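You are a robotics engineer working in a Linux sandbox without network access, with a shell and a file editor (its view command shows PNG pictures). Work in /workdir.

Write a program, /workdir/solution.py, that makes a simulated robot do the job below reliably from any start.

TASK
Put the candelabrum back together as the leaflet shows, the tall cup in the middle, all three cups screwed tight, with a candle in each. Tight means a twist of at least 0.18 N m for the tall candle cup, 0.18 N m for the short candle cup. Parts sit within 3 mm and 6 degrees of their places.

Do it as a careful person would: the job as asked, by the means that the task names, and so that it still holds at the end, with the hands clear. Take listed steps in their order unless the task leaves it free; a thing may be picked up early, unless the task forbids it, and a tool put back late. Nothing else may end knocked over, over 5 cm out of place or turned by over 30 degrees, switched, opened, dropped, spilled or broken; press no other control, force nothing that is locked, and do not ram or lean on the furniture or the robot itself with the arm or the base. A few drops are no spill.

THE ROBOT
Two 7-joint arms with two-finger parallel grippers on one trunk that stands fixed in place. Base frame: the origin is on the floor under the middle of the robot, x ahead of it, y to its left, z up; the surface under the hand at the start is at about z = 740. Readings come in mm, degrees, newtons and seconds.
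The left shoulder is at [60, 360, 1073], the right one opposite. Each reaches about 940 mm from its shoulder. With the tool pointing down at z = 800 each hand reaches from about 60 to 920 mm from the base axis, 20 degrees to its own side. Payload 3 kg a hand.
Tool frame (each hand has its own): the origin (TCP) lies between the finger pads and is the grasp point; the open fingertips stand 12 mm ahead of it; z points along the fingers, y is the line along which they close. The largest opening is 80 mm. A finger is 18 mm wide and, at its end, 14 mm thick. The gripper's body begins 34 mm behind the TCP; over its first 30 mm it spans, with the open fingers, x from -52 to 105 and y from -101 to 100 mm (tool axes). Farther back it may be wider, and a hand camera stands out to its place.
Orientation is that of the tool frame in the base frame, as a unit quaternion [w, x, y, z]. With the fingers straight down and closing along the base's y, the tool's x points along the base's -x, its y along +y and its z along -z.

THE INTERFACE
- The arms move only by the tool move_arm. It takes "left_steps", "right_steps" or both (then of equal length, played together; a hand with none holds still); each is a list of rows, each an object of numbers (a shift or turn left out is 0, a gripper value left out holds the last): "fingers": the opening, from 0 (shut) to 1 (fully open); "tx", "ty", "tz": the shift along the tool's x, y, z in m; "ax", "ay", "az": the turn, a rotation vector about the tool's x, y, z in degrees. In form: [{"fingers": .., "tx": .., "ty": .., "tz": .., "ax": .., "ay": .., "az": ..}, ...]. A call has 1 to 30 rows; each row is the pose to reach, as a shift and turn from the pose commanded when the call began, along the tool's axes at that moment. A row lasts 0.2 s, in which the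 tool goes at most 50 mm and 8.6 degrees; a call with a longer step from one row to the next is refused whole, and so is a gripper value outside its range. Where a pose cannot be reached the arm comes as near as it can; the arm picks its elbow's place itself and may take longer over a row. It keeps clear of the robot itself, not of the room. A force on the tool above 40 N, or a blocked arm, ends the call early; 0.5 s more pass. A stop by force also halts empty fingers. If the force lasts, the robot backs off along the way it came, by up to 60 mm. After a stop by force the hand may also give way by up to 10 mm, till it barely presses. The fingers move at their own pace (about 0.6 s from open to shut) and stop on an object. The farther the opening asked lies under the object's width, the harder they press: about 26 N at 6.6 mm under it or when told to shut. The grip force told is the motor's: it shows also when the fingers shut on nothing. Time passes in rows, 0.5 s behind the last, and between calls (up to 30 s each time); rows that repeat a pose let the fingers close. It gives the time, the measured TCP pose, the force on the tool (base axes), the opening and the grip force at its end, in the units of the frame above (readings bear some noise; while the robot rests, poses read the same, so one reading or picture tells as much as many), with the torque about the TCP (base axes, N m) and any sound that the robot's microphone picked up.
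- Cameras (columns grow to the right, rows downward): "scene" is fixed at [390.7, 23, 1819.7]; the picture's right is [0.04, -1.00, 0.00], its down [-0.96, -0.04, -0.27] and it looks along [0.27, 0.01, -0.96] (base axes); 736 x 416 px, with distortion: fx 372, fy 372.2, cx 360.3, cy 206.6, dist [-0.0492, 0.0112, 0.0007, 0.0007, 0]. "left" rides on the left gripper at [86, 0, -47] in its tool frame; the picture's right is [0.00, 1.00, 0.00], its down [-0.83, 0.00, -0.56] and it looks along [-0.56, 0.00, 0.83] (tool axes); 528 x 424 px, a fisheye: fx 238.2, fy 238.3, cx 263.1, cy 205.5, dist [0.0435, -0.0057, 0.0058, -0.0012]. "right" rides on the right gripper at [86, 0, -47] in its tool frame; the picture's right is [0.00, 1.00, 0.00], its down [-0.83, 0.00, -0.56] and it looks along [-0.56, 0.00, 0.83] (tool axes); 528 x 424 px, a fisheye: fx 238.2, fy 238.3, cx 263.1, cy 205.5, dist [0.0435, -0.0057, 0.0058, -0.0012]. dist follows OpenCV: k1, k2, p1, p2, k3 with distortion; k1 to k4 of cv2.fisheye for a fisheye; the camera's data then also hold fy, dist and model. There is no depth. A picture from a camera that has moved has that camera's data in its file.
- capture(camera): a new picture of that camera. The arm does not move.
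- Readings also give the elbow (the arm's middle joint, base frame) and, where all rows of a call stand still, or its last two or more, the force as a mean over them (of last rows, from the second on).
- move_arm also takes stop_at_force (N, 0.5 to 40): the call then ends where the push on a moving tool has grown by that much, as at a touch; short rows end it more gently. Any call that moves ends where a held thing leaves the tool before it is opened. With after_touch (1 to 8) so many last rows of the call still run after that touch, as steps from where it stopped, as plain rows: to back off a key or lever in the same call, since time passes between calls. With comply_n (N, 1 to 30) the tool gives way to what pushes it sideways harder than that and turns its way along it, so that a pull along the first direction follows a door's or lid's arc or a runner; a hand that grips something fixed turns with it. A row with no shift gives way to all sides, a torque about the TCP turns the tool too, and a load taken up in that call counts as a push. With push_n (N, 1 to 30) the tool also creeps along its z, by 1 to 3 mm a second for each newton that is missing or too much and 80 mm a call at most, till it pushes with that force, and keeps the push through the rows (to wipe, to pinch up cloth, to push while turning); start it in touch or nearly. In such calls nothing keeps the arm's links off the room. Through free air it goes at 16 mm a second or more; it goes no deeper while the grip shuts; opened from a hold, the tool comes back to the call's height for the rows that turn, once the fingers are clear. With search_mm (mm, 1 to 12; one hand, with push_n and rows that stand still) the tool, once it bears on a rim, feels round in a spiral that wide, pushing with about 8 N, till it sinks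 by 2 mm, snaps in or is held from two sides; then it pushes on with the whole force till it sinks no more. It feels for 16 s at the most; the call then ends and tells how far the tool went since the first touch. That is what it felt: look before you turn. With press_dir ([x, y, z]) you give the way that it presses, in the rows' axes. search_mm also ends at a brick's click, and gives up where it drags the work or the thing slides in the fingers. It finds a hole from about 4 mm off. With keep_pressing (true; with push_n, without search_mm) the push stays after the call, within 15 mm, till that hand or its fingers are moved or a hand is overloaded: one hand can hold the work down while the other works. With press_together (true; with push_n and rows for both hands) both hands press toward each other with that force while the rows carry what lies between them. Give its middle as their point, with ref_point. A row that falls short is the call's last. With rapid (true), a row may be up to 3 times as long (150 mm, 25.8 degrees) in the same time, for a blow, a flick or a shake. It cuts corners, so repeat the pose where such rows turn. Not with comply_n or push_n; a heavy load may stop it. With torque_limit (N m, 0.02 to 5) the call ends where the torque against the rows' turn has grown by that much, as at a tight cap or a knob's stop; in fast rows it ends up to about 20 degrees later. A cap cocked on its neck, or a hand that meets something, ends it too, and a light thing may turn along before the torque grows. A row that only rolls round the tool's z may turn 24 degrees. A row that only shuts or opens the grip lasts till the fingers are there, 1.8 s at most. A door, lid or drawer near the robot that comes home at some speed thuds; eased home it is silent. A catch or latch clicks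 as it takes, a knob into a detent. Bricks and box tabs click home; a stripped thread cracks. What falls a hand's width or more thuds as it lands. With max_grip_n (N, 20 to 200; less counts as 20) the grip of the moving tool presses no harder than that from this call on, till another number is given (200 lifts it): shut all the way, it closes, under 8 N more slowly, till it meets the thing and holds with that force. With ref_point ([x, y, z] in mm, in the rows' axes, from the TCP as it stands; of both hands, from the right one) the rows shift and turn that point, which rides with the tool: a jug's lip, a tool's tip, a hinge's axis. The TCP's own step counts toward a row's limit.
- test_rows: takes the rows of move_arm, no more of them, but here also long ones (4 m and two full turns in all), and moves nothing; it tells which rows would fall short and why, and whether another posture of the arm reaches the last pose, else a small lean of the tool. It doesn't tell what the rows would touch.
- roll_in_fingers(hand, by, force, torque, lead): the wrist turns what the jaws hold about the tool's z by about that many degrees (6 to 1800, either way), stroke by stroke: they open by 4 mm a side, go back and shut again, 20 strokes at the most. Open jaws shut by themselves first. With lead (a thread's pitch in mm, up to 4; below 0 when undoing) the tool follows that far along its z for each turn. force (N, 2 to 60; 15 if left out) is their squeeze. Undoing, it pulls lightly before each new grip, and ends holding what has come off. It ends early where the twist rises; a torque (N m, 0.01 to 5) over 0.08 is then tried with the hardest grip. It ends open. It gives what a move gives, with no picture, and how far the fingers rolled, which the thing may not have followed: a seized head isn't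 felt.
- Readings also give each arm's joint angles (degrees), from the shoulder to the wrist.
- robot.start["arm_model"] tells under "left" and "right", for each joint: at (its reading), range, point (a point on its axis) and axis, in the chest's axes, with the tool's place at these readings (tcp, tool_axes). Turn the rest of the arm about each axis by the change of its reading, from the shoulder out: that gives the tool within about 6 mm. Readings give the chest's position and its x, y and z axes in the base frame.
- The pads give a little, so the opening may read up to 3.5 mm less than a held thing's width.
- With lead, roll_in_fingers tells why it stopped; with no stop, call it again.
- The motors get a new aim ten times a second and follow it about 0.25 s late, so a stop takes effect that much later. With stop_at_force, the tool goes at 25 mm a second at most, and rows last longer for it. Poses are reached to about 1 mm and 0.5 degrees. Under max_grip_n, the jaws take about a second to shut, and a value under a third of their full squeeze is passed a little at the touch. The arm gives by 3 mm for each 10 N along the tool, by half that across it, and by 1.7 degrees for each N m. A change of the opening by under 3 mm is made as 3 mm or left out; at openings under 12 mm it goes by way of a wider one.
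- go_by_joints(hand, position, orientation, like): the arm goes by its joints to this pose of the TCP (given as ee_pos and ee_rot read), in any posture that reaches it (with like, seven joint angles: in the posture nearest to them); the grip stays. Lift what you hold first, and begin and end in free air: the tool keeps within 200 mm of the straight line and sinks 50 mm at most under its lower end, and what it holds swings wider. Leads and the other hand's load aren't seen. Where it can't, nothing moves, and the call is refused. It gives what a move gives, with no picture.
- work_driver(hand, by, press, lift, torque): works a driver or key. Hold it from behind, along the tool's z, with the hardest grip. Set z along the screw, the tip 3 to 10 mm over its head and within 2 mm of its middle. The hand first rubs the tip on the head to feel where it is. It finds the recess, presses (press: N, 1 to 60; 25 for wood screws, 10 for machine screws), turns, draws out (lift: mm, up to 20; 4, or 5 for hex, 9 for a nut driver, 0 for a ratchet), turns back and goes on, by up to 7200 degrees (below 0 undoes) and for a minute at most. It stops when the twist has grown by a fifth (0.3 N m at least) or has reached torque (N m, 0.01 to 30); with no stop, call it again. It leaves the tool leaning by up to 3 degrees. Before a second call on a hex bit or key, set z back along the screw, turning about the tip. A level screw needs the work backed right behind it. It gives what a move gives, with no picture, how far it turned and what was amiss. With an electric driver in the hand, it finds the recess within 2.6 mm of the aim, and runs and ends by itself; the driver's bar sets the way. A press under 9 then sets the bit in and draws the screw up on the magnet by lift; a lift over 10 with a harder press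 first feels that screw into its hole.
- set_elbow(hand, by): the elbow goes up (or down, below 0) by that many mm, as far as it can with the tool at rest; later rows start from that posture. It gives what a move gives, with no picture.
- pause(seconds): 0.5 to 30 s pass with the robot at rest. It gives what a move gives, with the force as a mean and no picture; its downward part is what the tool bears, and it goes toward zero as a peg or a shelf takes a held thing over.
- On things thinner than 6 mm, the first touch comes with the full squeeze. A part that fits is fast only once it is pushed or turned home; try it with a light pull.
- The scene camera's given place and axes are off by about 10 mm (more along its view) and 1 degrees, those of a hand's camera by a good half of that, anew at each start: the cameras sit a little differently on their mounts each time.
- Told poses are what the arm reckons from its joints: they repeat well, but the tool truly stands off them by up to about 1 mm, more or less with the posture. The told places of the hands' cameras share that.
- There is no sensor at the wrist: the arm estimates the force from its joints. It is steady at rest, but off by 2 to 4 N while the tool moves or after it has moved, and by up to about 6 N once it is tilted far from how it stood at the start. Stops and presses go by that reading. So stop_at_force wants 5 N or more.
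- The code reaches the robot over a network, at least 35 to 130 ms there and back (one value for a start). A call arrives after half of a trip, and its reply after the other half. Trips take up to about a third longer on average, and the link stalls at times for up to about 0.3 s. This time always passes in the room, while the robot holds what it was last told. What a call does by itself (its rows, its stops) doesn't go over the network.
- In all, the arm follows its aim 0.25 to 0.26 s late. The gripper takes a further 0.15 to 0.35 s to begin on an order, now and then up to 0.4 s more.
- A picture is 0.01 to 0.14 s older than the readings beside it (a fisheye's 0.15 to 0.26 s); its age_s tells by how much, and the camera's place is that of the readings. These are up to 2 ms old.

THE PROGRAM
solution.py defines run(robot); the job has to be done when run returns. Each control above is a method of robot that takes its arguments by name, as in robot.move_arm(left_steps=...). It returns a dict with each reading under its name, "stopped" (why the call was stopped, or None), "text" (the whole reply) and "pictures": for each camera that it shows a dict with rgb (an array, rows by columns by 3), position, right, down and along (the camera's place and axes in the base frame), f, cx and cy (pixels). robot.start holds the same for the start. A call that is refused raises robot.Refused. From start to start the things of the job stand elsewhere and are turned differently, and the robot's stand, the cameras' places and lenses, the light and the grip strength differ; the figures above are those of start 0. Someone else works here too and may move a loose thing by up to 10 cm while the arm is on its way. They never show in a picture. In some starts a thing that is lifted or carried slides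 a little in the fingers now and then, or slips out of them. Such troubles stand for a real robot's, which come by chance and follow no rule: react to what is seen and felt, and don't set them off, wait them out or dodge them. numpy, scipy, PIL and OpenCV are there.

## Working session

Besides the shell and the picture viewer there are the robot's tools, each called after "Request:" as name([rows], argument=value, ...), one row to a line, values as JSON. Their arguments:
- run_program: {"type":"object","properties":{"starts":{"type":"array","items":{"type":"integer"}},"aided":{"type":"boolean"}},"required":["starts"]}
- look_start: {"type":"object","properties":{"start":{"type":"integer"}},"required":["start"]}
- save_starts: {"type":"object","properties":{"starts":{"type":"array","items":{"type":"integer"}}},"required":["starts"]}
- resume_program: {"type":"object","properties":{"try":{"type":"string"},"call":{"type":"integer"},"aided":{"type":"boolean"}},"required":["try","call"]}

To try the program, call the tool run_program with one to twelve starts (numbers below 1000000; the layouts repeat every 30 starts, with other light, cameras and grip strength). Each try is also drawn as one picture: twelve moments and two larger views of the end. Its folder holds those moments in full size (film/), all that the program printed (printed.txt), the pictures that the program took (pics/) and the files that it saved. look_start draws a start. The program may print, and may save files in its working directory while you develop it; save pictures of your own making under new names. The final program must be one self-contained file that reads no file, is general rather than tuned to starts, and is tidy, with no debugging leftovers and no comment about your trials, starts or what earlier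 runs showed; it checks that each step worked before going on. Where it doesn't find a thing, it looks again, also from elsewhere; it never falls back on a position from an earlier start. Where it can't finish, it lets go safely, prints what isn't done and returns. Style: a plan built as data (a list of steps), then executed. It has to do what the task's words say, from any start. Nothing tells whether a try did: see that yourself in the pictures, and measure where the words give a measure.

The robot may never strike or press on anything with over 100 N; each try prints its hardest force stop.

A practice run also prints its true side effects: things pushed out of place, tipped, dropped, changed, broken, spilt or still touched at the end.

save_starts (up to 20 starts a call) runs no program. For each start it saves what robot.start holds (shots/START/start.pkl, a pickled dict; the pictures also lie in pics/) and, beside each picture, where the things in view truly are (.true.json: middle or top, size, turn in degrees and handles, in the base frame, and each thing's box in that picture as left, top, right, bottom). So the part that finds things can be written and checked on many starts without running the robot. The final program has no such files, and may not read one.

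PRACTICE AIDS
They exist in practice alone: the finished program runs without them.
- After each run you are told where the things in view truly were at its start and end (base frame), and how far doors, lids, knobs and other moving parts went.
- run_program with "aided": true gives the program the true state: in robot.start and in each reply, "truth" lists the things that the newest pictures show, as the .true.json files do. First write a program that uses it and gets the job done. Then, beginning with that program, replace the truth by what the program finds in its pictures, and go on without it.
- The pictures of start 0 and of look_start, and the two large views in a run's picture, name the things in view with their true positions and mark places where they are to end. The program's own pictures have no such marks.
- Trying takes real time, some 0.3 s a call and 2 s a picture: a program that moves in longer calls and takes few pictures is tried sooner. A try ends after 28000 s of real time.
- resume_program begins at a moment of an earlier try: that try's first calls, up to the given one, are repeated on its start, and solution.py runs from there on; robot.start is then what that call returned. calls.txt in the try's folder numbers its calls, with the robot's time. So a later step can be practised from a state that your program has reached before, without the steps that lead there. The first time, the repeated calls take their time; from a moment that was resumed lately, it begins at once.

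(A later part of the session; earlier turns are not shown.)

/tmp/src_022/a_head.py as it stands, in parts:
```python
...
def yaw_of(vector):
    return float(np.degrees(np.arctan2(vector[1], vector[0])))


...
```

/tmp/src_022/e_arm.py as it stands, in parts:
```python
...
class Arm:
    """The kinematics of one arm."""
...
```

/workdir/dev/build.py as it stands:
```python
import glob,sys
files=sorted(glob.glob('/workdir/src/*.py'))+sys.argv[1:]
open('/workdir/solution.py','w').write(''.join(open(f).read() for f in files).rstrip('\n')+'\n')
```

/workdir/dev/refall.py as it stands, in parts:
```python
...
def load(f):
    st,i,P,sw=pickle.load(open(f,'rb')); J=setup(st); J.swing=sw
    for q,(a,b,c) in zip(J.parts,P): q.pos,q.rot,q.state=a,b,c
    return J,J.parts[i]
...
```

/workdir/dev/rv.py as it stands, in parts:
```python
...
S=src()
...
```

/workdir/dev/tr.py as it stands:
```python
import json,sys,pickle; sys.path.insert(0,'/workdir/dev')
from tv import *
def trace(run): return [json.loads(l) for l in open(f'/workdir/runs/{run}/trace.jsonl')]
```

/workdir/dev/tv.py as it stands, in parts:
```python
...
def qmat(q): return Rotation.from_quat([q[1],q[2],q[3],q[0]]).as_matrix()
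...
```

View /workdir/runs/022_start71/film.png

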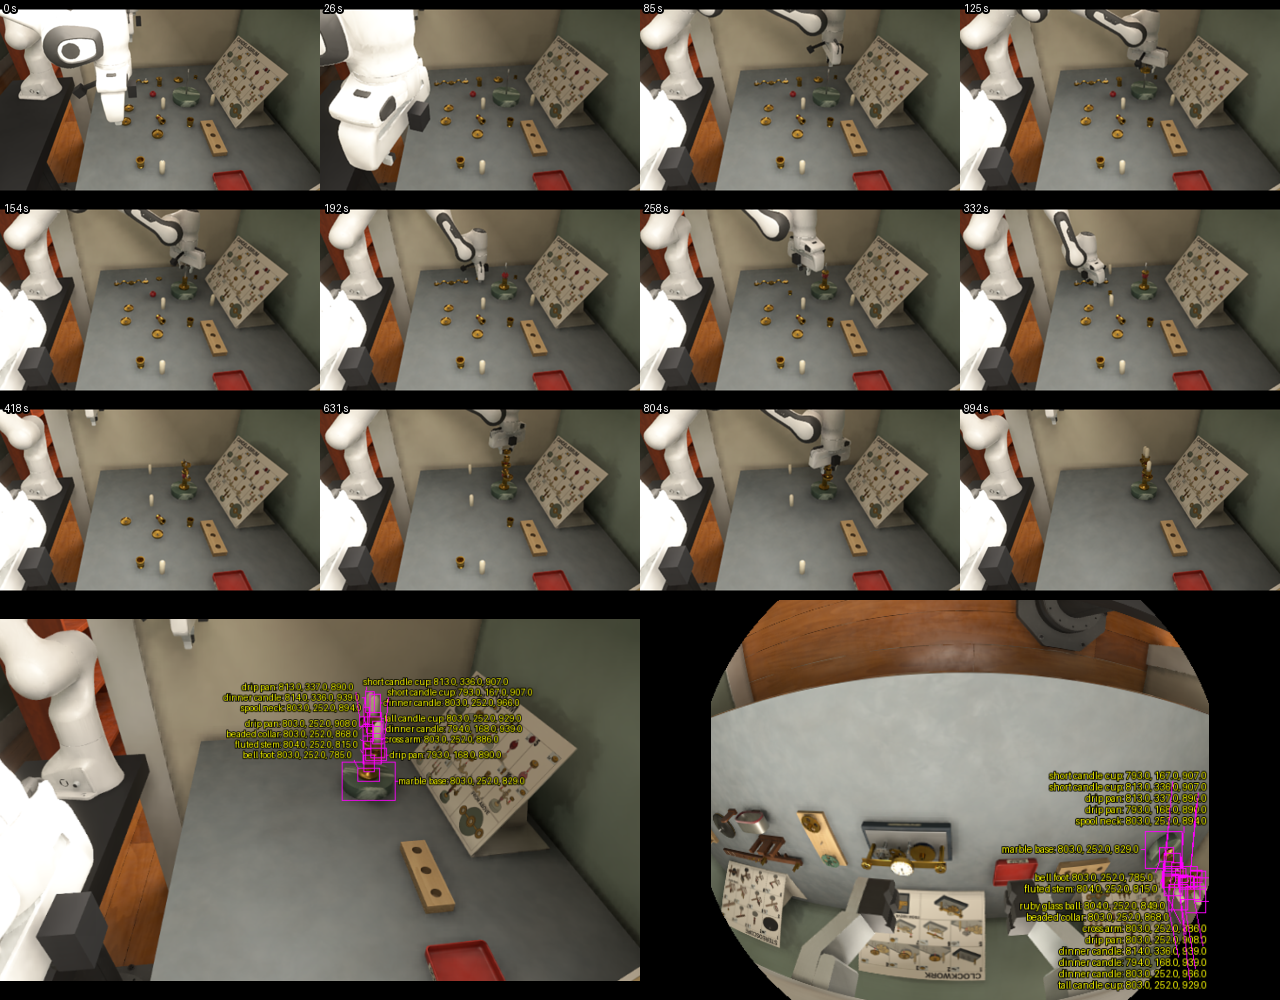

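```bash
cd /workdir; grep -n -B3 -A8 "isn't where" runs/022_start71/log.txt | cut -c1-190; /tmp/py dev/c7.py 022_start63 022_start71 022_start85 | grep -v '{} {}' | cut -c1-220
```

```text
66-[145 t=320] pick left cross arm@[522.3, 374.9, 740.0] [522.3, 374.9, 753.5, -142.4, 0.0]
67-[151 t=332]    lower [522.0, 374.6, 753.5, -142.3, 0.0] 10 -> -0.30
68-[152 t=334] mount left put the cross arm (middle) [802.6, 252.4, 932.2, -62.0, 0.3]
69:[154 t=339]   !! mount Upset the short candle cup isn't where it was
70-[157 t=344]    put lost short candle cup@[775.0, -0.9, 740.0] -> short candle cup@[774.9, -0.5, 740.0] [0. 0. 1.]
71-[157 t=344] mount left put the cross arm (middle) [802.6, 252.4, 932.2, -62.0, 0.3]
72-[159 t=348]    hold changed cross arm@[-0.0, 0.0, 13.2] cross arm@[-0.2, -0.1, 17.8] [ 0.   0.3 -2.4]
73-[159 t=348]    aim view 0 -> [802.0, 252.8, 919.0]
74-[161 t=352]    lower [801.9, 253.2, 889.8, -62.0, 0.6] 6 -> 31.31
75-[165 t=361]    follow_swing view -> 0.00
76-[165 t=361]    is_seated cross arm@[802.0, 252.8, 873.0] view -> True
77-[165 t=361] pick left spool neck@[620.7, 259.5, 740.0] [620.7, 259.5, 756.0, -60.0, 0.0]
022_start63 226 left 0.28 [(720.0, False), (370.0, True)] grip 24.5 z 202.10000000000002 
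     [0.07, -0.01, 0.01, 0.03, 0.04, 0.09, 0.09, 0.19, 0.12, 0.35, 0.31, 0.3, 0.3, -0.04] F [-3.7, 0.3, -0.9] 
022_start63 298 left 0.26 [(720.0, False), (373.0, True)] grip 24.3 z 175.39999999999998 
     [-0.02, -0.07, -0.05, -0.06, -0.02, 0.01, 0.0, 0.22, 0.19, -0.03, 0.13, 0.3, 0.24, 0.23, -0.06] F [-0.1, 0.5, 0.0] 
022_start63 343 left 0.14 [(720.0, False), (379.0, True)] grip 24.3 z 175.89999999999998 
     [-0.04, -0.07, -0.07, -0.07, -0.06, 0.0, 0.06, 0.06, 0.15, 0.04, 0.11, 0.32, 0.05, 0.09, 0.04, -0.07, 0.31, -0.03] F [-0.7, 0.8, 0.7] 
022_start63 362 left 0.26 [(1.0, True)] grip 24.5 z 175.60000000000002 
     [-0.08, -0.07, -0.07, -0.12, -0.12, -0.09, -0.02, 0.12, 0.15, 0.01, 0.07, 0.32, 0.29, -0.08] F [0.7, -2.3, -0.1] Traceback (most recent call last):
  File "/workdir/dev/c7.py", line 13, in <module>
    last=[r for r in T.values() if r.get('truth')][-1]
         ~~~~~~~~~~~~~~~~~~~~~~~~~~~~~~~~~~~~~~~~~^^^^
IndexError: list index out of range
```

```bash
cd /workdir; cp -r src /tmp/src_025; python dev/build.py dev/spy.py dev/run_spy.py
```

```text
(no output)
```

Request:
run_program(starts=[97,87,62,65,86,64,69,76], aided=false)

```text
start 97: the program ran to its end; ended at 918 s after 381 calls; force stops 0; side effects: none; picture: runs/025_start97/film.png
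truly, at the start (base frame, mm): marble base middle [738.0, 256.0, 829.0], turned -88.0 degrees; bell foot middle [752.0, 398.0, 750.0], turned 13.0 degrees; fluted stem middle [760.0, 612.0, 760.0], turned 46.0 degrees; ruby glass ball middle [757.0, 547.0, 754.0], turned 82.0 degrees; beaded collar middle [909.0, 260.0, 745.0], turned 155.0 degrees; cross arm middle [842.0, 487.0, 753.0], turned -176.0 degrees; spool neck middle [662.0, 433.0, 749.0], turned -94.0 degrees; drip pan middle [602.0, 249.0, 745.0], turned 27.0 degrees; dinner candle middle [772.0, 15.0, 773.0], turned 92.0 degrees; drip pan middle [504.0, 81.0, 745.0], turned -25.0 degrees; dinner candle middle [521.0, 144.0, 773.0], turned 72.0 degrees; drip pan middle [700.0, -3.0, 745.0], turned -147.0 degrees; dinner candle middle [548.0, -1.0, 773.0], turned 135.0 degrees; tall candle cup middle [851.0, 152.0, 755.0], turned -70.0 degrees; short candle cup middle [691.0, 125.0, 758.0], turned 61.0 degrees; short candle cup middle [747.0, 64.0, 758.0], turned -83.0 degrees
truly, at the end (base frame, mm): marble base middle [649.0, 256.0, 829.0], turned -88.0 degrees; bell foot middle [649.0, 256.0, 785.0], turned 18.0 degrees; fluted stem middle [650.0, 256.0, 815.0], turned 34.0 degrees; ruby glass ball middle [650.0, 256.0, 849.0], turned 71.0 degrees; beaded collar middle [649.0, 255.0, 868.0], turned 157.0 degrees; cross arm middle [649.0, 256.0, 886.0], turned -102.0 degrees; spool neck middle [649.0, 255.0, 894.0], turned -90.0 degrees; drip pan middle [650.0, 256.0, 908.0], turned 17.0 degrees; dinner candle middle [667.0, 338.0, 939.0], turned 95.0 degrees; drip pan middle [632.0, 173.0, 890.0], turned 100.0 degrees; dinner candle middle [632.0, 172.0, 939.0], turned 74.0 degrees; drip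 pan middle [667.0, 339.0, 890.0], turned 95.0 degrees; dinner candle middle [649.0, 256.0, 966.0], turned 138.0 degrees; tall candle cup middle [649.0, 256.0, 929.0], turned 38.0 degrees; short candle cup middle [667.0, 339.0, 907.0], turned 58.0 degrees; short candle cup middle [631.0, 172.0, 907.0], turned -131.0 degrees
Trying again: the beaded collar isn't where it was.
The candelabrum is put together.
calls 381 t 918.3 real 2205

start 87: the program ran to its end; ended at 942 s after 405 calls; force stops 0; side effects: none; picture: runs/025_start87/film.png
truly, at the start (base frame, mm): marble base middle [392.0, 208.0, 829.0], turned 6.0 degrees; bell foot middle [773.0, 170.0, 750.0], turned -92.0 degrees; fluted stem middle [626.0, 54.0, 760.0], turned 177.0 degrees; ruby glass ball middle [544.0, 419.0, 754.0], turned -52.0 degrees; beaded collar middle [738.0, 321.0, 745.0], turned -124.0 degrees; cross arm middle [643.0, 399.0, 753.0], turned -95.0 degrees; spool neck middle [571.0, 558.0, 749.0], turned 16.0 degrees; drip pan middle [524.0, 76.0, 745.0], turned -143.0 degrees; dinner candle middle [707.0, 139.0, 773.0], turned -21.0 degrees; drip pan middle [571.0, -146.0, 745.0], turned 12.0 degrees; dinner candle middle [567.0, 274.0, 773.0], turned -170.0 degrees; drip pan middle [644.0, -54.0, 745.0], turned 117.0 degrees; dinner candle middle [877.0, -40.0, 773.0], turned 154.0 degrees; tall candle cup middle [662.0, 123.0, 755.0], turned 92.0 degrees; short candle cup middle [719.0, 238.0, 758.0], turned 113.0 degrees; short candle cup middle [570.0, -37.0, 758.0], turned 130.0 degrees
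truly, at the end (base frame, mm): marble base middle [392.0, 211.0, 829.0], turned 7.0 degrees; bell foot middle [392.0, 211.0, 785.0], turned -100.0 degrees; fluted stem middle [393.0, 211.0, 815.0], turned 169.0 degrees; ruby glass ball middle [393.0, 211.0, 849.0], turned -66.0 degrees; beaded collar middle [393.0, 211.0, 868.0], turned -129.0 degrees; cross arm middle [392.0, 211.0, 886.0], turned -114.0 degrees; drip pan middle [392.0, 211.0, 908.0], turned -152.0 degrees; dinner candle middle [427.0, 289.0, 939.0], turned -21.0 degrees; drip pan middle [427.0, 289.0, 890.0], turned -117.0 degrees; dinner candle middle [358.0, 133.0, 939.0], turned -165.0 degrees; drip pan middle [359.0, 133.0, 890.0], turned -161.0 degrees; dinner candle middle [393.0, 211.0, 966.0], turned 102.0 degrees; tall candle cup middle [392.0, 211.0, 929.0], turned -27.0 degrees; short candle cup middle [358.0, 133.0, 907.0], turned 99.0 degrees; short candle cup middle [427.0, 289.0, 907.0], turned 123.0 degrees; dial bridge middle [610.0, -510.0, 830.0], turned -90.0 degrees
Trying again: the ruby glass ball isn't where it was.
Trying again: the marble base isn't where it was.
The candelabrum is put together.
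calls 405 t 941.8 real 2297

start 62: the program ran to its end; ended at 927 s after 408 calls; force stops 0; side effects: none; picture: runs/025_start62/film.png
truly, at the start (base frame, mm): marble base middle [660.0, 215.0, 829.0], turned -90.0 degrees; bell foot middle [689.0, 376.0, 750.0], turned 5.0 degrees; fluted stem middle [560.0, 256.0, 760.0], turned 91.0 degrees; ruby glass ball middle [782.0, 485.0, 754.0], turned 169.0 degrees; beaded collar middle [864.0, 134.0, 745.0], turned -127.0 degrees; cross arm middle [481.0, 487.0, 753.0], turned -42.0 degrees; spool neck middle [470.0, 232.0, 749.0], turned -144.0 degrees; drip pan middle [519.0, 154.0, 745.0], turned -51.0 degrees; dinner candle middle [890.0, -199.0, 773.0], turned -164.0 degrees; drip pan middle [782.0, 119.0, 745.0], turned -170.0 degrees; dinner candle middle [757.0, 50.0, 773.0], turned -39.0 degrees; drip pan middle [673.0, -141.0, 745.0], turned -50.0 degrees; dinner candle middle [669.0, -12.0, 773.0], turned 100.0 degrees; tall candle cup middle [783.0, 269.0, 755.0], turned -113.0 degrees; short candle cup middle [590.0, 104.0, 758.0], turned 57.0 degrees; short candle cup middle [513.0, 60.0, 758.0], turned -20.0 degrees
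truly, at the end (base frame, mm): marble base middle [660.0, 215.0, 829.0], turned -91.0 degrees; bell foot middle [660.0, 215.0, 785.0], turned 5.0 degrees; fluted stem middle [660.0, 215.0, 815.0], turned 98.0 degrees; ruby glass ball middle [660.0, 215.0, 849.0], turned 169.0 degrees; beaded collar middle [660.0, 214.0, 868.0], turned -128.0 degrees; cross arm middle [660.0, 214.0, 886.0], turned 14.0 degrees; spool neck middle [660.0, 215.0, 894.0], turned -129.0 degrees; drip pan middle [660.0, 215.0, 908.0], turned -50.0 degrees; dinner candle middle [890.0, -199.0, 773.0], turned -164.0 degrees; drip pan middle [578.0, 195.0, 890.0], turned 127.0 degrees; dinner candle middle [578.0, 195.0, 939.0], turned -40.0 degrees; drip pan middle [743.0, 234.0, 890.0], turned -52.0 degrees; dinner candle middle [743.0, 234.0, 939.0], turned 99.0 degrees; tall candle cup middle [660.0, 215.0, 929.0], turned 23.0 degrees; short candle cup middle [743.0, 234.0, 907.0], turned 40.0 degrees; short candle cup middle [578.0, 194.0, 907.0], turned -36.0 degrees
Trying again: the candle isn't where it was.
Trying again: the candle isn't where it was.
Trying again: the candle isn't where it was.
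Trying again: the candle isn't where it was.
Trying again: the candle isn't where it was.
Trying again: the candle isn't where it was.
Trying again: the candle isn't where it was.
Trying again: the candle isn't where it was.
Trying again: the candle isn't where it was.
Trying again: the candle isn't where it was.
Trying again: the candle isn't where it was.
Trying again: the candle isn't where it was.
Trying again: the candle isn't where it was.
Trying again: the candle isn't where it was.
Gave up: it went wrong too often. Not done: put the candle (middle).
calls 408 t 926.8 real 2265

start 65: the program ran to its end; ended at 963 s after 402 calls; force stops 0; side effects: none; picture: runs/025_start65/film.png
truly, at the start (base frame, mm): marble base middle [583.0, 273.0, 829.0], turned -168.0 degrees; bell foot middle [687.0, 533.0, 750.0], turned 160.0 degrees; fluted stem middle [564.0, 571.0, 760.0], turned -22.0 degrees; ruby glass ball middle [561.0, 415.0, 754.0], turned 53.0 degrees; beaded collar middle [443.0, 436.0, 745.0], turned -35.0 degrees; cross arm middle [756.0, 372.0, 753.0], turned -119.0 degrees; spool neck middle [439.0, 525.0, 749.0], turned -170.0 degrees; drip pan middle [525.0, -66.0, 745.0], turned -114.0 degrees; dinner candle middle [576.0, 140.0, 773.0], turned -23.0 degrees; drip pan middle [852.0, 14.0, 745.0], turned 128.0 degrees; dinner candle middle [659.0, -29.0, 773.0], turned 126.0 degrees; drip pan middle [750.0, 224.0, 745.0], turned -94.0 degrees; dinner candle middle [787.0, -120.0, 773.0], turned 130.0 degrees; tall candle cup middle [493.0, 22.0, 755.0], turned -43.0 degrees; short candle cup middle [493.0, 141.0, 758.0], turned -152.0 degrees; short candle cup middle [670.0, -117.0, 758.0], turned 138.0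 degrees
truly, at the end (base frame, mm): marble base middle [582.0, 273.0, 829.0], turned -169.0 degrees; bell foot middle [582.0, 273.0, 785.0], turned 150.0 degrees; fluted stem middle [583.0, 274.0, 815.0], turned -32.0 degrees; ruby glass ball middle [582.0, 273.0, 849.0], turned 42.0 degrees; beaded collar middle [583.0, 274.0, 868.0], turned -45.0 degrees; cross arm middle [582.0, 273.0, 886.0], turned -115.0 degrees; drip pan middle [546.0, 196.0, 890.0], turned -5.0 degrees; dinner candle middle [547.0, 196.0, 939.0], turned -17.0 degrees; drip pan middle [618.0, 349.0, 890.0], turned 149.0 degrees; dinner candle middle [618.0, 350.0, 939.0], turned 128.0 degrees; drip pan middle [582.0, 273.0, 908.0], turned -90.0 degrees; dinner candle middle [582.0, 274.0, 966.0], turned -169.0 degrees; tall candle cup middle [582.0, 273.0, 929.0], turned -111.0 degrees; short candle cup middle [619.0, 350.0, 907.0], turned -131.0 degrees; short candle cup middle [546.0, 196.0, 907.0], turned 99.0 degrees; dial bridge middle [610.0, -510.0, 830.0], turned -90.0 degrees
The candelabrum is put together.
calls 402 t 962.9 real 2408

start 86: the program ran to its end; ended at 945 s after 386 calls; force stops 0; side effects: none; picture: runs/025_start86/film.png
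truly, at the start (base frame, mm): marble base middle [602.0, 358.0, 829.0], turned 60.0 degrees; bell foot middle [880.0, 382.0, 750.0], turned -167.0 degrees; fluted stem middle [799.0, 357.0, 760.0], turned 8.0 degrees; ruby glass ball middle [683.0, 176.0, 754.0], turned -174.0 degrees; beaded collar middle [655.0, 42.0, 745.0], turned 106.0 degrees; cross arm middle [838.0, 474.0, 753.0], turned 176.0 degrees; spool neck middle [800.0, 215.0, 749.0], turned 49.0 degrees; drip pan middle [562.0, 2.0, 745.0], turned 108.0 degrees; dinner candle middle [729.0, -71.0, 773.0], turned 66.0 degrees; drip pan middle [733.0, -8.0, 745.0], turned 153.0 degrees; dinner candle middle [767.0, 175.0, 773.0], turned 94.0 degrees; drip pan middle [557.0, -150.0, 745.0], turned 10.0 degrees; dinner candle middle [780.0, -129.0, 773.0], turned 44.0 degrees; tall candle cup middle [872.0, 138.0, 755.0], turned 171.0 degrees; short candle cup middle [729.0, 94.0, 758.0], turned -164.0 degrees; short candle cup middle [640.0, -259.0, 758.0], turned 20.0 degrees
truly, at the end (base frame, mm): marble base middle [602.0, 358.0, 829.0], turned 60.0 degrees; bell foot middle [601.0, 358.0, 785.0], turned -164.0 degrees; fluted stem middle [602.0, 357.0, 815.0], turned 7.0 degrees; ruby glass ball middle [602.0, 357.0, 849.0], turned -173.0 degrees; beaded collar middle [602.0, 357.0, 868.0], turned 106.0 degrees; cross arm middle [602.0, 358.0, 886.0], turned -92.0 degrees; spool neck middle [602.0, 358.0, 894.0], turned 92.0 degrees; drip pan middle [602.0, 358.0, 908.0], turned 106.0 degrees; dinner candle middle [605.0, 442.0, 939.0], turned 65.0 degrees; drip pan middle [599.0, 273.0, 890.0], turned 157.0 degrees; dinner candle middle [599.0, 273.0, 939.0], turned 93.0 degrees; drip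 pan middle [605.0, 443.0, 890.0], turned -112.0 degrees; dinner candle middle [602.0, 358.0, 966.0], turned 41.0 degrees; tall candle cup middle [602.0, 358.0, 929.0], turned -49.0 degrees; short candle cup middle [605.0, 442.0, 907.0], turned 174.0 degrees; short candle cup middle [599.0, 273.0, 907.0], turned 55.0 degrees
Trying again: the short candle cup slipped out of the fingers.
The candelabrum is put together.
calls 386 t 944.5 real 2332

start 64: the program ran to its end; ended at 984 s after 416 calls; force stops 0; side effects: none; picture: runs/025_start64/film.png
truly, at the start (base frame, mm): marble base middle [643.0, 221.0, 829.0], turned 0.0 degrees; bell foot middle [478.0, 168.0, 750.0], turned -35.0 degrees; fluted stem middle [397.0, 498.0, 760.0], turned 118.0 degrees; ruby glass ball middle [665.0, 472.0, 754.0], turned -6.0 degrees; beaded collar middle [520.0, 323.0, 745.0], turned 133.0 degrees; cross arm middle [779.0, 405.0, 753.0], turned 95.0 degrees; spool neck middle [702.0, 394.0, 749.0], turned 116.0 degrees; drip pan middle [703.0, 73.0, 745.0], turned 158.0 degrees; dinner candle middle [757.0, -13.0, 773.0], turned 132.0 degrees; drip pan middle [512.0, -213.0, 745.0], turned 157.0 degrees; dinner candle middle [785.0, -80.0, 773.0], turned -20.0 degrees; drip pan middle [509.0, 29.0, 745.0], turned -69.0 degrees; dinner candle middle [867.0, -144.0, 773.0], turned -92.0 degrees; tall candle cup middle [558.0, 105.0, 755.0], turned -126.0 degrees; short candle cup middle [544.0, -88.0, 758.0], turned -78.0 degrees; short candle cup middle [624.0, -109.0, 758.0], turned -4.0 degrees
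truly, at the end (base frame, mm): marble base middle [642.0, 220.0, 829.0], turned 0.0 degrees; bell foot middle [642.0, 220.0, 785.0], turned -32.0 degrees; fluted stem middle [642.0, 220.0, 815.0], turned 120.0 degrees; ruby glass ball middle [642.0, 220.0, 849.0], turned -4.0 degrees; beaded collar middle [642.0, 220.0, 868.0], turned 134.0 degrees; cross arm middle [642.0, 220.0, 886.0], turned 76.0 degrees; spool neck middle [642.0, 220.0, 894.0], turned 116.0 degrees; drip pan middle [642.0, 220.0, 908.0], turned -121.0 degrees; dinner candle middle [622.0, 138.0, 939.0], turned 134.0 degrees; drip pan middle [662.0, 301.0, 890.0], turned 37.0 degrees; dinner candle middle [663.0, 301.0, 939.0], turned -18.0 degrees; drip pan middle [621.0, 138.0, 890.0], turned 97.0 degrees; dinner candle middle [642.0, 220.0, 966.0], turned -72.0 degrees; tall candle cup middle [642.0, 220.0, 929.0], turned -156.0 degrees; short candle cup middle [663.0, 302.0, 907.0], turned -97.0 degrees; short candle cup middle [621.0, 137.0, 907.0], turned -20.0 degrees
Trying again: the cross arm slipped out of the fingers.
Trying again: the drip pan slipped out of the fingers.
Trying again: the short candle cup can't be turned: the arm was blocked (forearm on something outside); the commanded pose is now the measured one.
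Trying again: the left hand was stopped on its way: stopped in row 2 (left hand): the arm was blocked (forearm on something outside); the commanded pose is now the measured one.
The candelabrum is put together.
calls 416 t 983.7 real 2412

start 69: the program ran to its end; ended at 920 s after 406 calls; force stops 0; side effects: none; picture: runs/025_start69/film.png
truly, at the start (base frame, mm): marble base middle [455.0, 275.0, 829.0], turned 23.0 degrees; bell foot middle [768.0, 39.0, 750.0], turned 98.0 degrees; fluted stem middle [596.0, 350.0, 760.0], turned 120.0 degrees; ruby glass ball middle [501.0, 409.0, 754.0], turned -165.0 degrees; beaded collar middle [682.0, 6.0, 745.0], turned 170.0 degrees; cross arm middle [770.0, 426.0, 753.0], turned -80.0 degrees; spool neck middle [467.0, 475.0, 749.0], turned -38.0 degrees; drip pan middle [677.0, 133.0, 745.0], turned -47.0 degrees; dinner candle middle [589.0, 249.0, 773.0], turned 19.0 degrees; drip pan middle [433.0, 80.0, 745.0], turned 81.0 degrees; dinner candle middle [536.0, 43.0, 773.0], turned 178.0 degrees; drip pan middle [577.0, -152.0, 745.0], turned -117.0 degrees; dinner candle middle [786.0, -219.0, 773.0], turned -135.0 degrees; tall candle cup middle [707.0, 269.0, 755.0], turned -86.0 degrees; short candle cup middle [542.0, 130.0, 758.0], turned -102.0 degrees; short candle cup middle [649.0, -68.0, 758.0], turned 165.0 degrees
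truly, at the end (base frame, mm): marble base middle [454.0, 274.0, 829.0], turned 22.0 degrees; bell foot middle [454.0, 274.0, 785.0], turned 98.0 degrees; fluted stem middle [454.0, 273.0, 815.0], turned 115.0 degrees; ruby glass ball middle [453.0, 274.0, 849.0], turned -163.0 degrees; beaded collar middle [453.0, 274.0, 868.0], turned 170.0 degrees; cross arm middle [453.0, 274.0, 886.0], turned -105.0 degrees; drip pan middle [432.0, 192.0, 890.0], turned -46.0 degrees; dinner candle middle [432.0, 191.0, 939.0], turned 19.0 degrees; drip pan middle [454.0, 274.0, 908.0], turned 96.0 degrees; dinner candle middle [475.0, 356.0, 939.0], turned 178.0 degrees; drip pan middle [476.0, 356.0, 890.0], turned -102.0 degrees; dinner candle middle [453.0, 273.0, 966.0], turned -134.0 degrees; tall candle cup middle [454.0, 274.0, 929.0], turned -128.0 degrees; short candle cup middle [476.0, 356.0, 907.0], turned -121.0 degrees; short candle cup middle [431.0, 192.0, 907.0], turned 147.0 degrees; knurled nut middle [610.0, -522.0, 832.0], turned -90.0 degrees
Trying again: the tall candle cup can't be turned: the arm was blocked (forearm on something outside); the commanded pose is now the measured one.
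Trying again: the left hand was stopped on its way: stopped in row 2 (left hand): the arm was blocked (forearm on something outside); the commanded pose is now the measured one.
Trying again: the left hand was stopped on its way: stopped in row 2 (left hand): the arm was blocked (forearm on something outside); the commanded pose is now the measured one.
Trying again: the left hand was stopped on its way: stopped in row 2 (left hand): the arm was blocked (forearm on something outside); the commanded pose is now the measured one.
The candelabrum is put together.
calls 406 t 920.1 real 2320

start 76: the program ran to its end; ended at 524 s after 227 calls; force stops 0; side effects: none; picture: runs/025_start76/film.png
truly, at the start (base frame, mm): marble base middle [698.0, 183.0, 829.0], turned -4.0 degrees; bell foot middle [476.0, 55.0, 750.0], turned -157.0 degrees; fluted stem middle [676.0, 320.0, 760.0], turned 153.0 degrees; ruby glass ball middle [567.0, 488.0, 754.0], turned 110.0 degrees; beaded collar middle [537.0, 235.0, 745.0], turned 137.0 degrees; cross arm middle [795.0, 442.0, 753.0], turned -5.0 degrees; spool neck middle [581.0, 382.0, 749.0], turned -76.0 degrees; drip pan middle [475.0, 157.0, 745.0], turned -142.0 degrees; dinner candle middle [590.0, 215.0, 773.0], turned 78.0 degrees; drip pan middle [738.0, 60.0, 745.0], turned 159.0 degrees; dinner candle middle [555.0, -190.0, 773.0], turned 82.0 degrees; drip pan middle [484.0, -73.0, 745.0], turned 51.0 degrees; dinner candle middle [685.0, -194.0, 773.0], turned 163.0 degrees; tall candle cup middle [666.0, 8.0, 755.0], turned 15.0 degrees; short candle cup middle [670.0, -89.0, 758.0], turned -94.0 degrees; short candle cup middle [618.0, -59.0, 758.0], turned 53.0 degrees
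truly, at the end (base frame, mm): marble base middle [698.0, 182.0, 829.0], turned -4.0 degrees; bell foot middle [697.0, 183.0, 785.0], turned -152.0 degrees; fluted stem middle [698.0, 182.0, 815.0], turned 151.0 degrees; ruby glass ball middle [698.0, 183.0, 849.0], turned 109.0 degrees; beaded collar middle [698.0, 183.0, 868.0], turned 135.0 degrees; cross arm middle [698.0, 182.0, 886.0], turned -105.0 degrees; spool neck middle [698.0, 183.0, 894.0], turned -107.0 degrees; drip pan middle [698.0, 183.0, 908.0], turned -67.0 degrees; dinner candle middle [590.0, 215.0, 773.0], turned 78.0 degrees; drip pan middle [766.0, 69.0, 745.0], turned 152.0 degrees; dinner candle middle [555.0, -190.0, 773.0], turned 82.0 degrees; drip pan middle [675.0, 100.0, 890.0], turned -159.0 degrees; dinner candle middle [685.0, -194.0, 773.0], turned 163.0 degrees; tall candle cup middle [698.0, 182.0, 929.0], turned -140.0 degrees; short candle cup middle [670.0, -89.0, 758.0], turned -94.0 degrees; short candle cup middle [618.0, -59.0, 758.0], turned 53.0 degrees
Trying again: the drip pan isn't where it was.
Trying again: no hand can get at the drip pan.
Gave up: no hand can get at the drip pan. Not done: put the drip pan (side); put the short candle cup (side); tighten the short candle cup (side); put the short candle cup (side); tighten the short candle cup (side); put the candle (side); put the candle (side); put the candle (middle).
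calls 227 t 523.7 real 1227
```

```bash
cd /workdir; cat > /tmp/a.py <<'EOF'
from rv import *
for run in ('025_start64','025_start69'):
    T=trace(run); R=pickle.load(open(f'runs/{run}/room.pkl','rb')); print(run,'wall',R['wall'])
    i=[k for k,r in enumerate(T) if 'blocked' in (r.get('stopped') or '')]
    for r in T[i[0]-9:i[-1]+8]:
        if 'left_ee_pos' in r: print(r['n'],r['t'],r['call'],r['left_ee_pos'],round(S.yaw_of(np.cross(qmat(r['left_ee_rot'])[:,1],S.UP))),r['left_joint angles'],r['left_elbow'],r.get('fingers rolled'),(r['stopped'] or '')[:40])
EOF
/tmp/py /tmp/a.py | cut -c1-220
```

```text
025_start64 wall 557.5
287 628.0 move_arm [662.2, 303.2, 942.8] -74 [16.2, 18.8, -11.4, 113.6, 4.4, 48.5, -71.5] [236.1, 326.0, 1346.1] None 
288 629.6 move_arm [662.6, 303.4, 929.1] -74 [16.0, 19.9, -11.1, 114.5, 4.7, 46.1, -71.8] [241.1, 324.8, 1343.0] None stopped in row 5 (left hand): the force 
289 630.8 move_arm [662.6, 303.4, 929.0] -74 [16.0, 19.9, -11.1, 114.5, 4.7, 46.1, -71.8] [241.1, 324.8, 1343.0] None 
290 631.9 move_arm [661.8, 303.2, 976.9] -74 [16.2, 15.7, -11.3, 112.7, 3.4, 51.9, -70.5] [221.0, 330.0, 1355.0] None 
292 633.3 move_arm [662.0, 304.3, 965.2] -75 [15.6, 16.6, -10.9, 113.2, 4.2, 50.5, -72.2] [226.1, 330.2, 1353.0] None 
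294 634.7 move_arm [662.7, 303.5, 945.4] -75 [15.3, 18.6, -10.5, 113.3, 4.6, 48.9, -72.9] [236.0, 328.1, 1346.0] None 
295 636.2 move_arm [662.3, 303.5, 926.1] -75 [15.1, 20.1, -10.2, 114.5, 5.1, 45.8, -73.2] [242.0, 325.9, 1342.0] None 
296 651.7 roll_in_fingers [661.9, 288.2, 926.3] 122 [-44.6, 33.7, 56.3, 112.3, -36.0, 53.4, -207.9] [260.0, 460.9, 1310.1] 150.0 the arm was blocked (forearm on somethin
297 652.6 move_arm [662.2, 287.0, 937.1] 122 [-46.6, 34.1, 59.0, 111.9, -36.6, 55.1, -207.5] [257.0, 465.0, 1311.0] None stopped in row 2 (left hand): the arm wa
298 653.8 move_arm [662.1, 286.3, 939.0] 122 [-46.7, 34.1, 59.4, 111.8, -36.7, 55.4, -207.4] [257.1, 466.1, 1311.0] None stopped in row 2 (left hand): the arm wa
299 655.5 move_arm [661.3, 284.3, 941.0] 122 [-45.0, 32.1, 57.3, 112.0, -34.1, 54.5, -208.7] [254.9, 456.0, 1317.1] None stopped in row 2 (left hand): the arm wa
300 658.6 move_arm [661.9, 294.2, 966.1] 163 [-44.0, 27.3, 55.1, 111.4, -27.1, 55.8, -172.8] [240.9, 441.1, 1331.9] None 
301 660.9 go_by_joints [661.7, 294.2, 965.9] 163 [6.6, 16.5, -0.3, 112.7, -0.3, 51.2, -190.5] [228.3, 340.9, 1351.9] None 
302 665.9 move_arm [662.9, 304.5, 965.6] -75 [19.6, 16.9, -15.1, 113.0, 5.7, 50.7, -73.4] [225.8, 324.0, 1352.1] None 
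304 667.5 move_arm [662.0, 304.5, 945.5] -75 [19.2, 18.5, -14.7, 114.0, 6.3, 48.2, -73.8] [232.9, 321.9, 1347.1] None 
305 669.1 move_arm [661.7, 304.3, 926.1] -75 [18.8, 20.3, -14.2, 114.6, 6.9, 45.9, -74.6] [241.1, 320.0, 1341.9] None 
306 723.3 roll_in_fingers [662.3, 302.8, 924.4] -75 [2.2, 19.9, 3.5, 114.7, -2.7, 45.2, -68.2] [245.0, 348.0, 1342.1] 720.0 
025_start69 wall 557.5
162 315.6 move_arm [454.1, 274.5, 951.6] -42 [36.2, -14.9, -25.1, 153.4, -9.2, 40.6, -23.4] [72.9, 394.1, 1398.0] None 
163 316.8 move_arm [453.6, 274.2, 1001.3] -42 [34.9, -21.3, -22.8, 150.6, -10.8, 49.7, -21.6] [41.9, 411.0, 1395.0] None 
165 318.1 move_arm [454.5, 274.2, 992.2] -45 [35.5, -20.1, -23.7, 151.0, -10.5, 48.1, -24.7] [49.0, 409.2, 1396.0] None 
166 319.6 go_by_joints [454.3, 273.9, 992.1] -45 [13.2, -18.4, -1.0, 151.1, -0.1, 47.5, -32.6] [39.0, 366.1, 1399.0] None 
167 320.5 move_arm [455.0, 274.5, 992.6] -45 [13.1, -18.6, -0.8, 151.2, -0.7, 47.4, -32.1] [38.0, 366.0, 1398.9] None 
169 322.1 move_arm [454.5, 274.9, 972.4] -45 [13.2, -16.3, -1.1, 152.4, -0.1, 44.0, -32.7] [51.2, 364.2, 1399.3] None 
170 323.6 move_arm [454.8, 274.3, 953.9] -45 [13.1, -13.9, -0.9, 153.5, -0.7, 40.4, -32.2] [64.0, 359.9, 1400.0] None 
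171 331.9 roll_in_fingers [454.9, 274.5, 952.9] 120 [60.7, -20.8, -50.6, 152.6, -23.9, 43.3, -210.0] [84.9, 446.0, 1386.9] 156.0 the arm was blocked (forearm on somethin
172 332.8 move_arm [454.8, 274.6, 953.3] 120 [60.9, -20.7, -50.8, 152.4, -23.9, 44.0, -209.9] [84.9, 446.0, 1386.9] None stopped in row 2 (left hand): the arm wa
173 333.8 move_arm [453.0, 274.8, 953.2] 120 [60.8, -20.8, -50.4, 152.5, -24.5, 44.4, -209.5] [84.9, 446.0, 1386.9] None stopped in row 2 (left hand): the arm wa
174 335.5 move_arm [453.4, 262.6, 954.0] 120 [62.1, -19.8, -49.5, 151.8, -23.6, 44.7, -208.7] [89.0, 438.9, 1388.9] None stopped in row 2 (left hand): the arm wa
175 336.6 move_arm [453.0, 261.3, 967.1] 119 [61.3, -21.7, -48.1, 151.0, -24.2, 47.4, -208.1] [82.0, 446.9, 1387.0] None stopped in row 2 (left hand): the arm wa
176 338.3 move_arm [453.6, 247.5, 971.1] 119 [62.6, -20.7, -46.9, 149.8, -23.2, 48.3, -207.3] [86.0, 440.0, 1388.0] None stopped in row 2 (left hand): the arm wa
177 340.3 move_arm [452.9, 247.0, 985.4] 119 [59.5, -21.8, -43.2, 149.1, -21.8, 50.7, -208.2] [77.1, 442.0, 1388.9] None stopped in row 2 (left hand): the arm wa
178 341.2 move_arm [453.0, 246.8, 996.7] 119 [59.1, -23.3, -42.3, 148.4, -22.1, 52.8, -208.0] [71.9, 447.8, 1387.0] None stopped in row 3 (left hand): the arm wa
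179 343.5 move_arm [454.2, 256.9, 997.5] 151 [53.0, -22.3, -38.3, 148.6, -17.3, 52.1, -180.5] [65.0, 438.8, 1389.9] None 
180 345.4 go_by_joints [454.4, 256.9, 997.6] 151 [14.7, -17.6, 0.0, 149.0, 0.0, 50.2, -194.0] [43.9, 363.9, 1399.0] None 
181 348.1 move_arm [453.9, 274.4, 992.5] -150 [6.4, -18.8, 6.0, 151.3, 2.3, 47.5, -139.2] [35.0, 353.8, 1399.0] None 
183 349.7 move_arm [455.7, 274.9, 972.0] -150 [6.6, -16.3, 5.6, 152.5, 2.7, 43.6, -140.1] [49.0, 352.8, 1398.9] None 
184 351.2 move_arm [455.3, 274.7, 953.8] -150 [6.5, -13.8, 6.0, 153.2, 1.7, 40.8, -139.1] [62.8, 351.0, 1398.9] None 
185 404.7 roll_in_fingers [455.2, 274.8, 952.0] -150 [18.3, -13.9, -6.3, 153.9, -2.9, 39.4, -135.8] [66.2, 367.9, 1399.1] 720.0 
```

View /workdir/runs/025_start69/film.png

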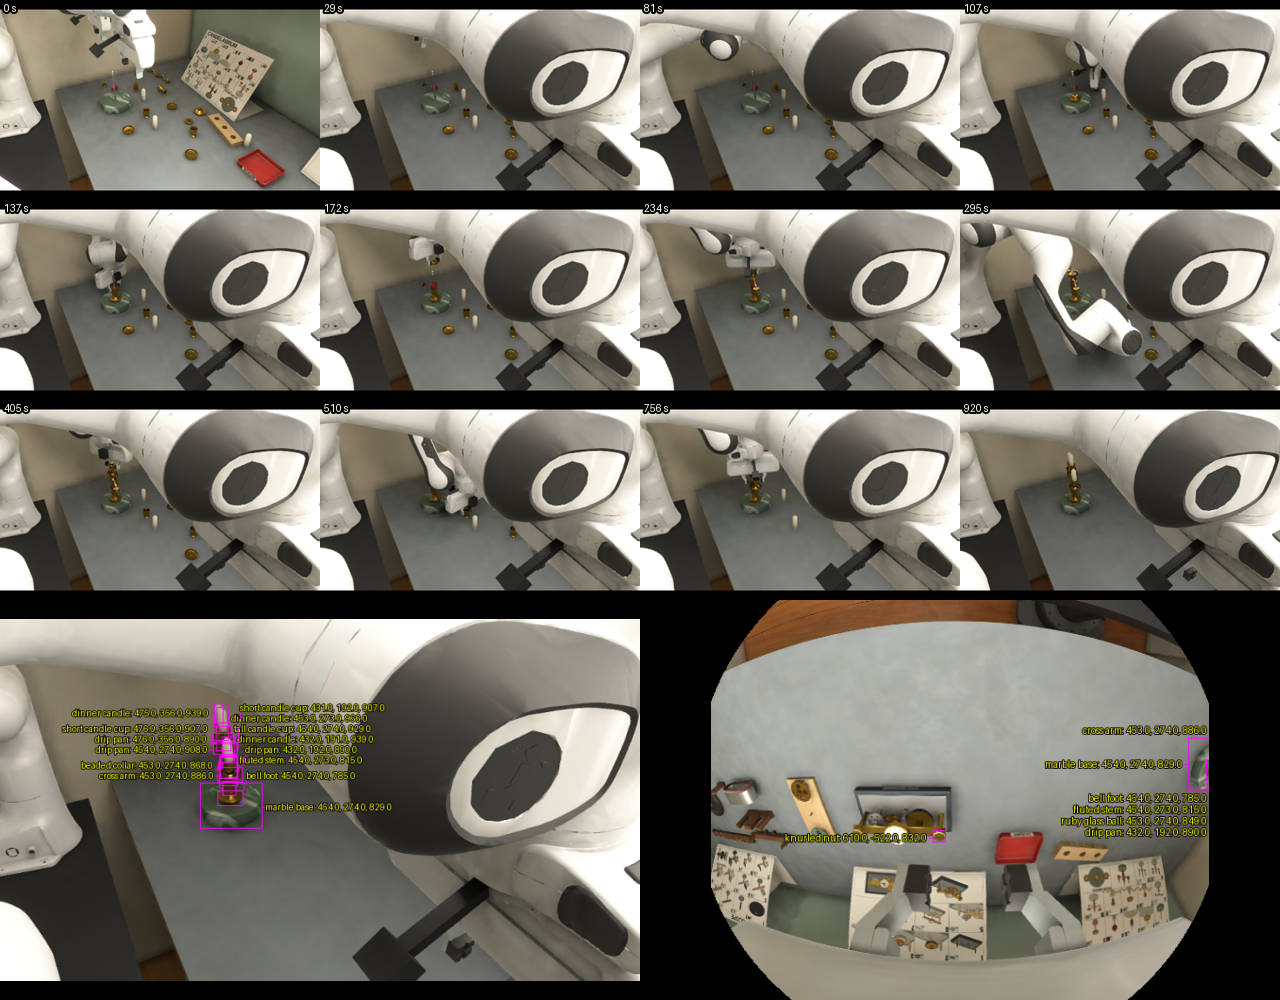

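```bash
cd /workdir; cat > /tmp/a.py <<'EOF'
from rv import *
import os
rows=[]
for d in sorted(glob.glob('runs/*/trace.jsonl')):
    run=d.split('/')[1]
    if int(run[:3])<15: continue
    T=trace(run); last={}
    for r in T:
        if r['call']=='roll_in_fingers':
            h=r['kw']['hand']
            if r['kw']['by']==720 and (r['fingers rolled']>700 or 'blocked' in (r['stopped'] or '')):
                a,b=last[h+'_joint angles'],r[h+'_joint angles']
                rows.append((h,a[6],run,r['n'],round(r['t']-last['t'],1),r['fingers rolled'],last[h+'_ee_pos'][:2],a[0],a[2],'->',b[0],b[2],b[6],last[h+'_elbow'][1],r[h+'_elbow'][1],(r['stopped'] or '')[:20]))
        last.update(r)
for r in sorted(rows): print(*r)
st=pickle.load(open('runs/025_start69/start.pkl','rb')); print(st['arm_model']['left']['range'],st['arm_model']['right']['range'])
EOF
/tmp/py /tmp/a.py | cut -c1-200 | awk 'NR%2==0 || /blocked/ || /\[\[/'
```

```text
left -139.1 025_start69 185 53.5 720.0 [455.3, 274.7] 6.5 6.0 -> 18.3 -6.3 -135.8 351.0 367.9 
left -108.4 025_start64 224 54.2 720.0 [642.7, 220.9] 20.5 -7.4 -> 3.5 10.5 -103.9 311.1 335.0 
left -98.1 017_start0 195 52.0 720.0 [528.9, 154.5] 44.7 -21.1 -> 20.3 3.3 -97.5 313.9 320.1 
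left -94.0 021_start37 358 51.9 720.0 [739.7, 409.8] -5.4 1.4 -> -12.2 9.7 -90.3 380.0 397.1 
left -87.4 025_start65 266 56.2 720.0 [618.5, 350.3] -6.4 7.5 -> -30.2 31.6 -81.7 366.1 400.0 
left -84.6 025_start86 259 54.0 720.0 [604.2, 441.7] -5.2 -3.4 -> -11.1 2.3 -84.6 378.1 384.9 
left -77.0 025_start97 274 53.5 720.0 [666.5, 337.7] 14.2 -12.7 -> -1.0 3.4 -71.6 332.0 358.0 
left -75.7 025_start87 255 54.9 720.0 [426.6, 288.7] 21.5 -11.5 -> 31.1 -22.0 -72.2 378.1 393.0 
left -74.6 025_start64 306 54.2 720.0 [661.7, 304.3] 18.8 -14.2 -> 2.2 3.5 -68.2 320.0 348.0 
left -73.2 022_start71 306 54.0 720.0 [812.3, 337.1] 1.7 0.0 -> -3.3 7.5 -71.2 351.0 365.9 
left -73.2 025_start64 296 15.5 150.0 [662.3, 303.5] 15.1 -10.2 -> -44.6 56.3 -207.9 325.9 460.9 the arm was blocked 
left -73.0 020_start41 298 51.7 720.0 [816.5, 333.7] 2.0 0.0 -> -2.9 7.4 -70.7 349.8 364.0 
left -60.3 021_start54 397 55.4 720.0 [723.4, 251.4] -1.9 13.0 -> -2.3 13.4 -60.2 349.0 350.2 
left -49.4 017_start10 182 54.7 720.0 [603.3, 79.7] 32.4 -5.4 -> 17.6 10.3 -44.7 272.0 292.0 
left -38.7 017_start10 252 45.5 720.0 [598.6, 163.9] 13.3 6.8 -> -16.6 37.8 -208.4 312.9 358.8 
left -32.2 025_start69 171 8.3 156.0 [454.8, 274.3] 13.1 -0.9 -> 60.7 -50.6 -210.0 359.9 446.0 the arm was blocked 
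left -3.1 020_start41 223 42.5 720.0 [801.5, 250.5] 2.2 9.2 -> -12.2 32.0 -175.4 336.0 377.0 
left 9.1 022_start71 237 44.9 720.0 [802.0, 252.6] 6.6 2.5 -> -11.1 29.1 -161.5 325.1 375.1 
left 13.3 021_start32 327 43.4 720.0 [584.4, 255.1] 2.0 9.3 -> -31.9 43.4 -158.9 341.9 381.8 
left 35.3 022_start85 183 43.6 720.0 [771.3, 109.8] 17.6 2.7 -> 2.1 27.2 -136.3 271.0 311.9 
left 45.2 025_start62 283 42.6 720.0 [578.7, 195.4] 28.8 -11.2 -> 1.8 15.9 -129.2 306.2 333.1 
left 74.5 025_start62 169 42.3 720.0 [659.1, 215.0] 10.0 3.8 -> -9.3 24.6 -99.6 322.7 356.2 
left 85.6 021_start32 235 42.3 720.0 [659.8, 214.4] 23.7 -10.8 -> -3.2 17.9 -86.7 301.0 345.0 
left 91.4 025_start87 298 44.9 720.0 [359.2, 133.5] 20.5 18.0 -> 38.1 -1.1 -83.5 338.9 360.0 
left 93.0 025_start69 296 44.7 720.0 [432.8, 192.3] -4.4 29.8 -> 18.4 6.0 -81.7 320.0 342.1 
left 93.6 017_start0 311 42.6 720.0 [492.1, 77.2] 31.7 1.5 -> 13.7 19.3 -84.7 295.0 305.2 
left 93.9 020_start35 307 44.2 720.0 [547.2, 196.7] 12.0 6.5 -> 2.0 16.3 -81.6 326.2 332.9 
left 96.8 021_start54 453 46.7 720.0 [714.3, 82.2] 26.0 -3.7 -> 5.8 22.0 -73.4 251.9 303.1 
left 99.4 020_start41 339 42.4 720.0 [789.2, 167.1] 23.5 -13.1 -> 5.3 14.5 -70.6 262.9 313.2 
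left 101.3 020_start49 332 44.7 720.0 [579.0, 117.4] 19.9 5.3 -> 0.4 25.2 -73.6 298.0 323.8 
right -56.4 017_start10 293 45.2 720.0 [605.9, -6.2] 31.2 1.9 -> 46.4 -14.9 118.4 -246.1 -214.9 
right -41.3 017_start25 290 53.2 720.0 [741.7, 31.5] 23.0 13.0 -> 22.8 13.0 -40.8 -222.1 -223.9 
[[-164.0, 164.0], [-99.0, 99.0], [-164.0, 164.0], [6.0, 174.0], [-164.0, 164.0], [-33.0, 179.0], [-209.0, 119.0]] [[-164.0, 164.0], [-99.0, 99.0], [-164.0, 164.0], [6.0, 174.0], [-164.0, 164.0], [-33.
```

```bash
cd /workdir; cat > /tmp/a.py <<'EOF'
from rv import *
rows=[]
for d in sorted(glob.glob('runs/*/trace.jsonl')):
    run=d.split('/')[1]
    if int(run[:3])<17: continue
    T=trace(run); last={}; cur=None
    for r in T:
        if r['call']=='roll_in_fingers':
            h=r['kw']['hand']
            if cur is None or r['n']-cur[0]>25:
                cur=[r['n'],run,h,last[h+'_ee_pos'][:2],last[h+'_joint angles'][6],last[h+'_elbow'][1],'->']; rows.append(cur)
            cur+= [(round(r['fingers rolled']),round(r[h+'_elbow'][1]),round(r[h+'_joint angles'][6]))]
        last.update(r)
for r in sorted(rows,key=lambda r:-max(x[1] for x in r[7:]))[:16]: print(*r)
for r in rows:
    if r[2]=='right': print(*r)
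st=pickle.load(open('runs/025_start69/start.pkl','rb'))
for h in ('left','right'): A=S.Arm(h,st); print(h,A.limits[6],A.axes[6],st['arm_model'][h]['range'][6])
EOF
/tmp/py /tmp/a.py | cut -c1-200
```

```text
296 025_start64 left [662.3, 303.5] -73.2 325.9 -> (150, 461, -208) (720, 348, -68) (244, 356, -74)
171 025_start69 left [454.8, 274.3] -32.2 359.9 -> (156, 446, -210) (720, 368, -136) (180, 364, -107)
183 025_start87 left [391.9, 206.3] 10.0 376.0 -> (720, 432, -159) (386, 425, -145)
266 025_start65 left [618.5, 350.3] -87.4 366.1 -> (720, 400, -82) (349, 388, -43)
358 021_start37 left [739.7, 409.8] -94.0 380.0 -> (720, 397, -90) (380, 396, -74)
255 025_start87 left [426.6, 288.7] -75.7 378.1 -> (720, 393, -72) (373, 383, -48)
259 025_start86 left [604.2, 441.7] -84.6 378.1 -> (720, 385, -85) (371, 383, -63)
327 021_start32 left [584.4, 255.1] 13.3 341.9 -> (720, 382, -159) (372, 376, -114)
223 020_start41 left [801.5, 250.5] -3.1 336.0 -> (720, 377, -175) (332, 364, -139)
237 022_start71 left [802.0, 252.6] 9.1 325.1 -> (720, 375, -162) (342, 363, -136)
272 021_start37 left [707.6, 331.4] -87.3 354.0 -> (720, 369, -84) (420, 374, -87)
278 022_start63 left [690.4, 334.4] -74.9 339.9 -> (720, 374, -70) (373, 368, -49)
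190 025_start86 left [601.3, 357.0] 0.6 362.1 -> (720, 370, -178) (374, 361, -18)
202 025_start97 left [649.2, 254.6] 85.0 330.0 -> (720, 370, -88) (379, 363, -75)
274 025_start97 left [666.5, 337.7] -77.0 332.0 -> (720, 358, -72) (359, 368, -38)
316 025_start86 left [599.5, 272.7] 104.2 358.9 -> (720, 367, -74) (376, 357, -50)
293 017_start10 right [605.9, -6.2] -56.4 -246.1 -> (720, -215, 118) (364, -266, -22)
290 017_start25 right [741.7, 31.5] -41.3 -222.1 -> (720, -224, -41) (359, -228, -80)
316 022_start85 right [741.3, 31.3] -55.1 -226.0 -> (720, -225, -54) (369, -234, -98)
left [-196.  106.] [-0.  0.  1.] [-209.0, 119.0]
right [-196.  106.] [-0.  0. -1.] [-209.0, 119.0]
```

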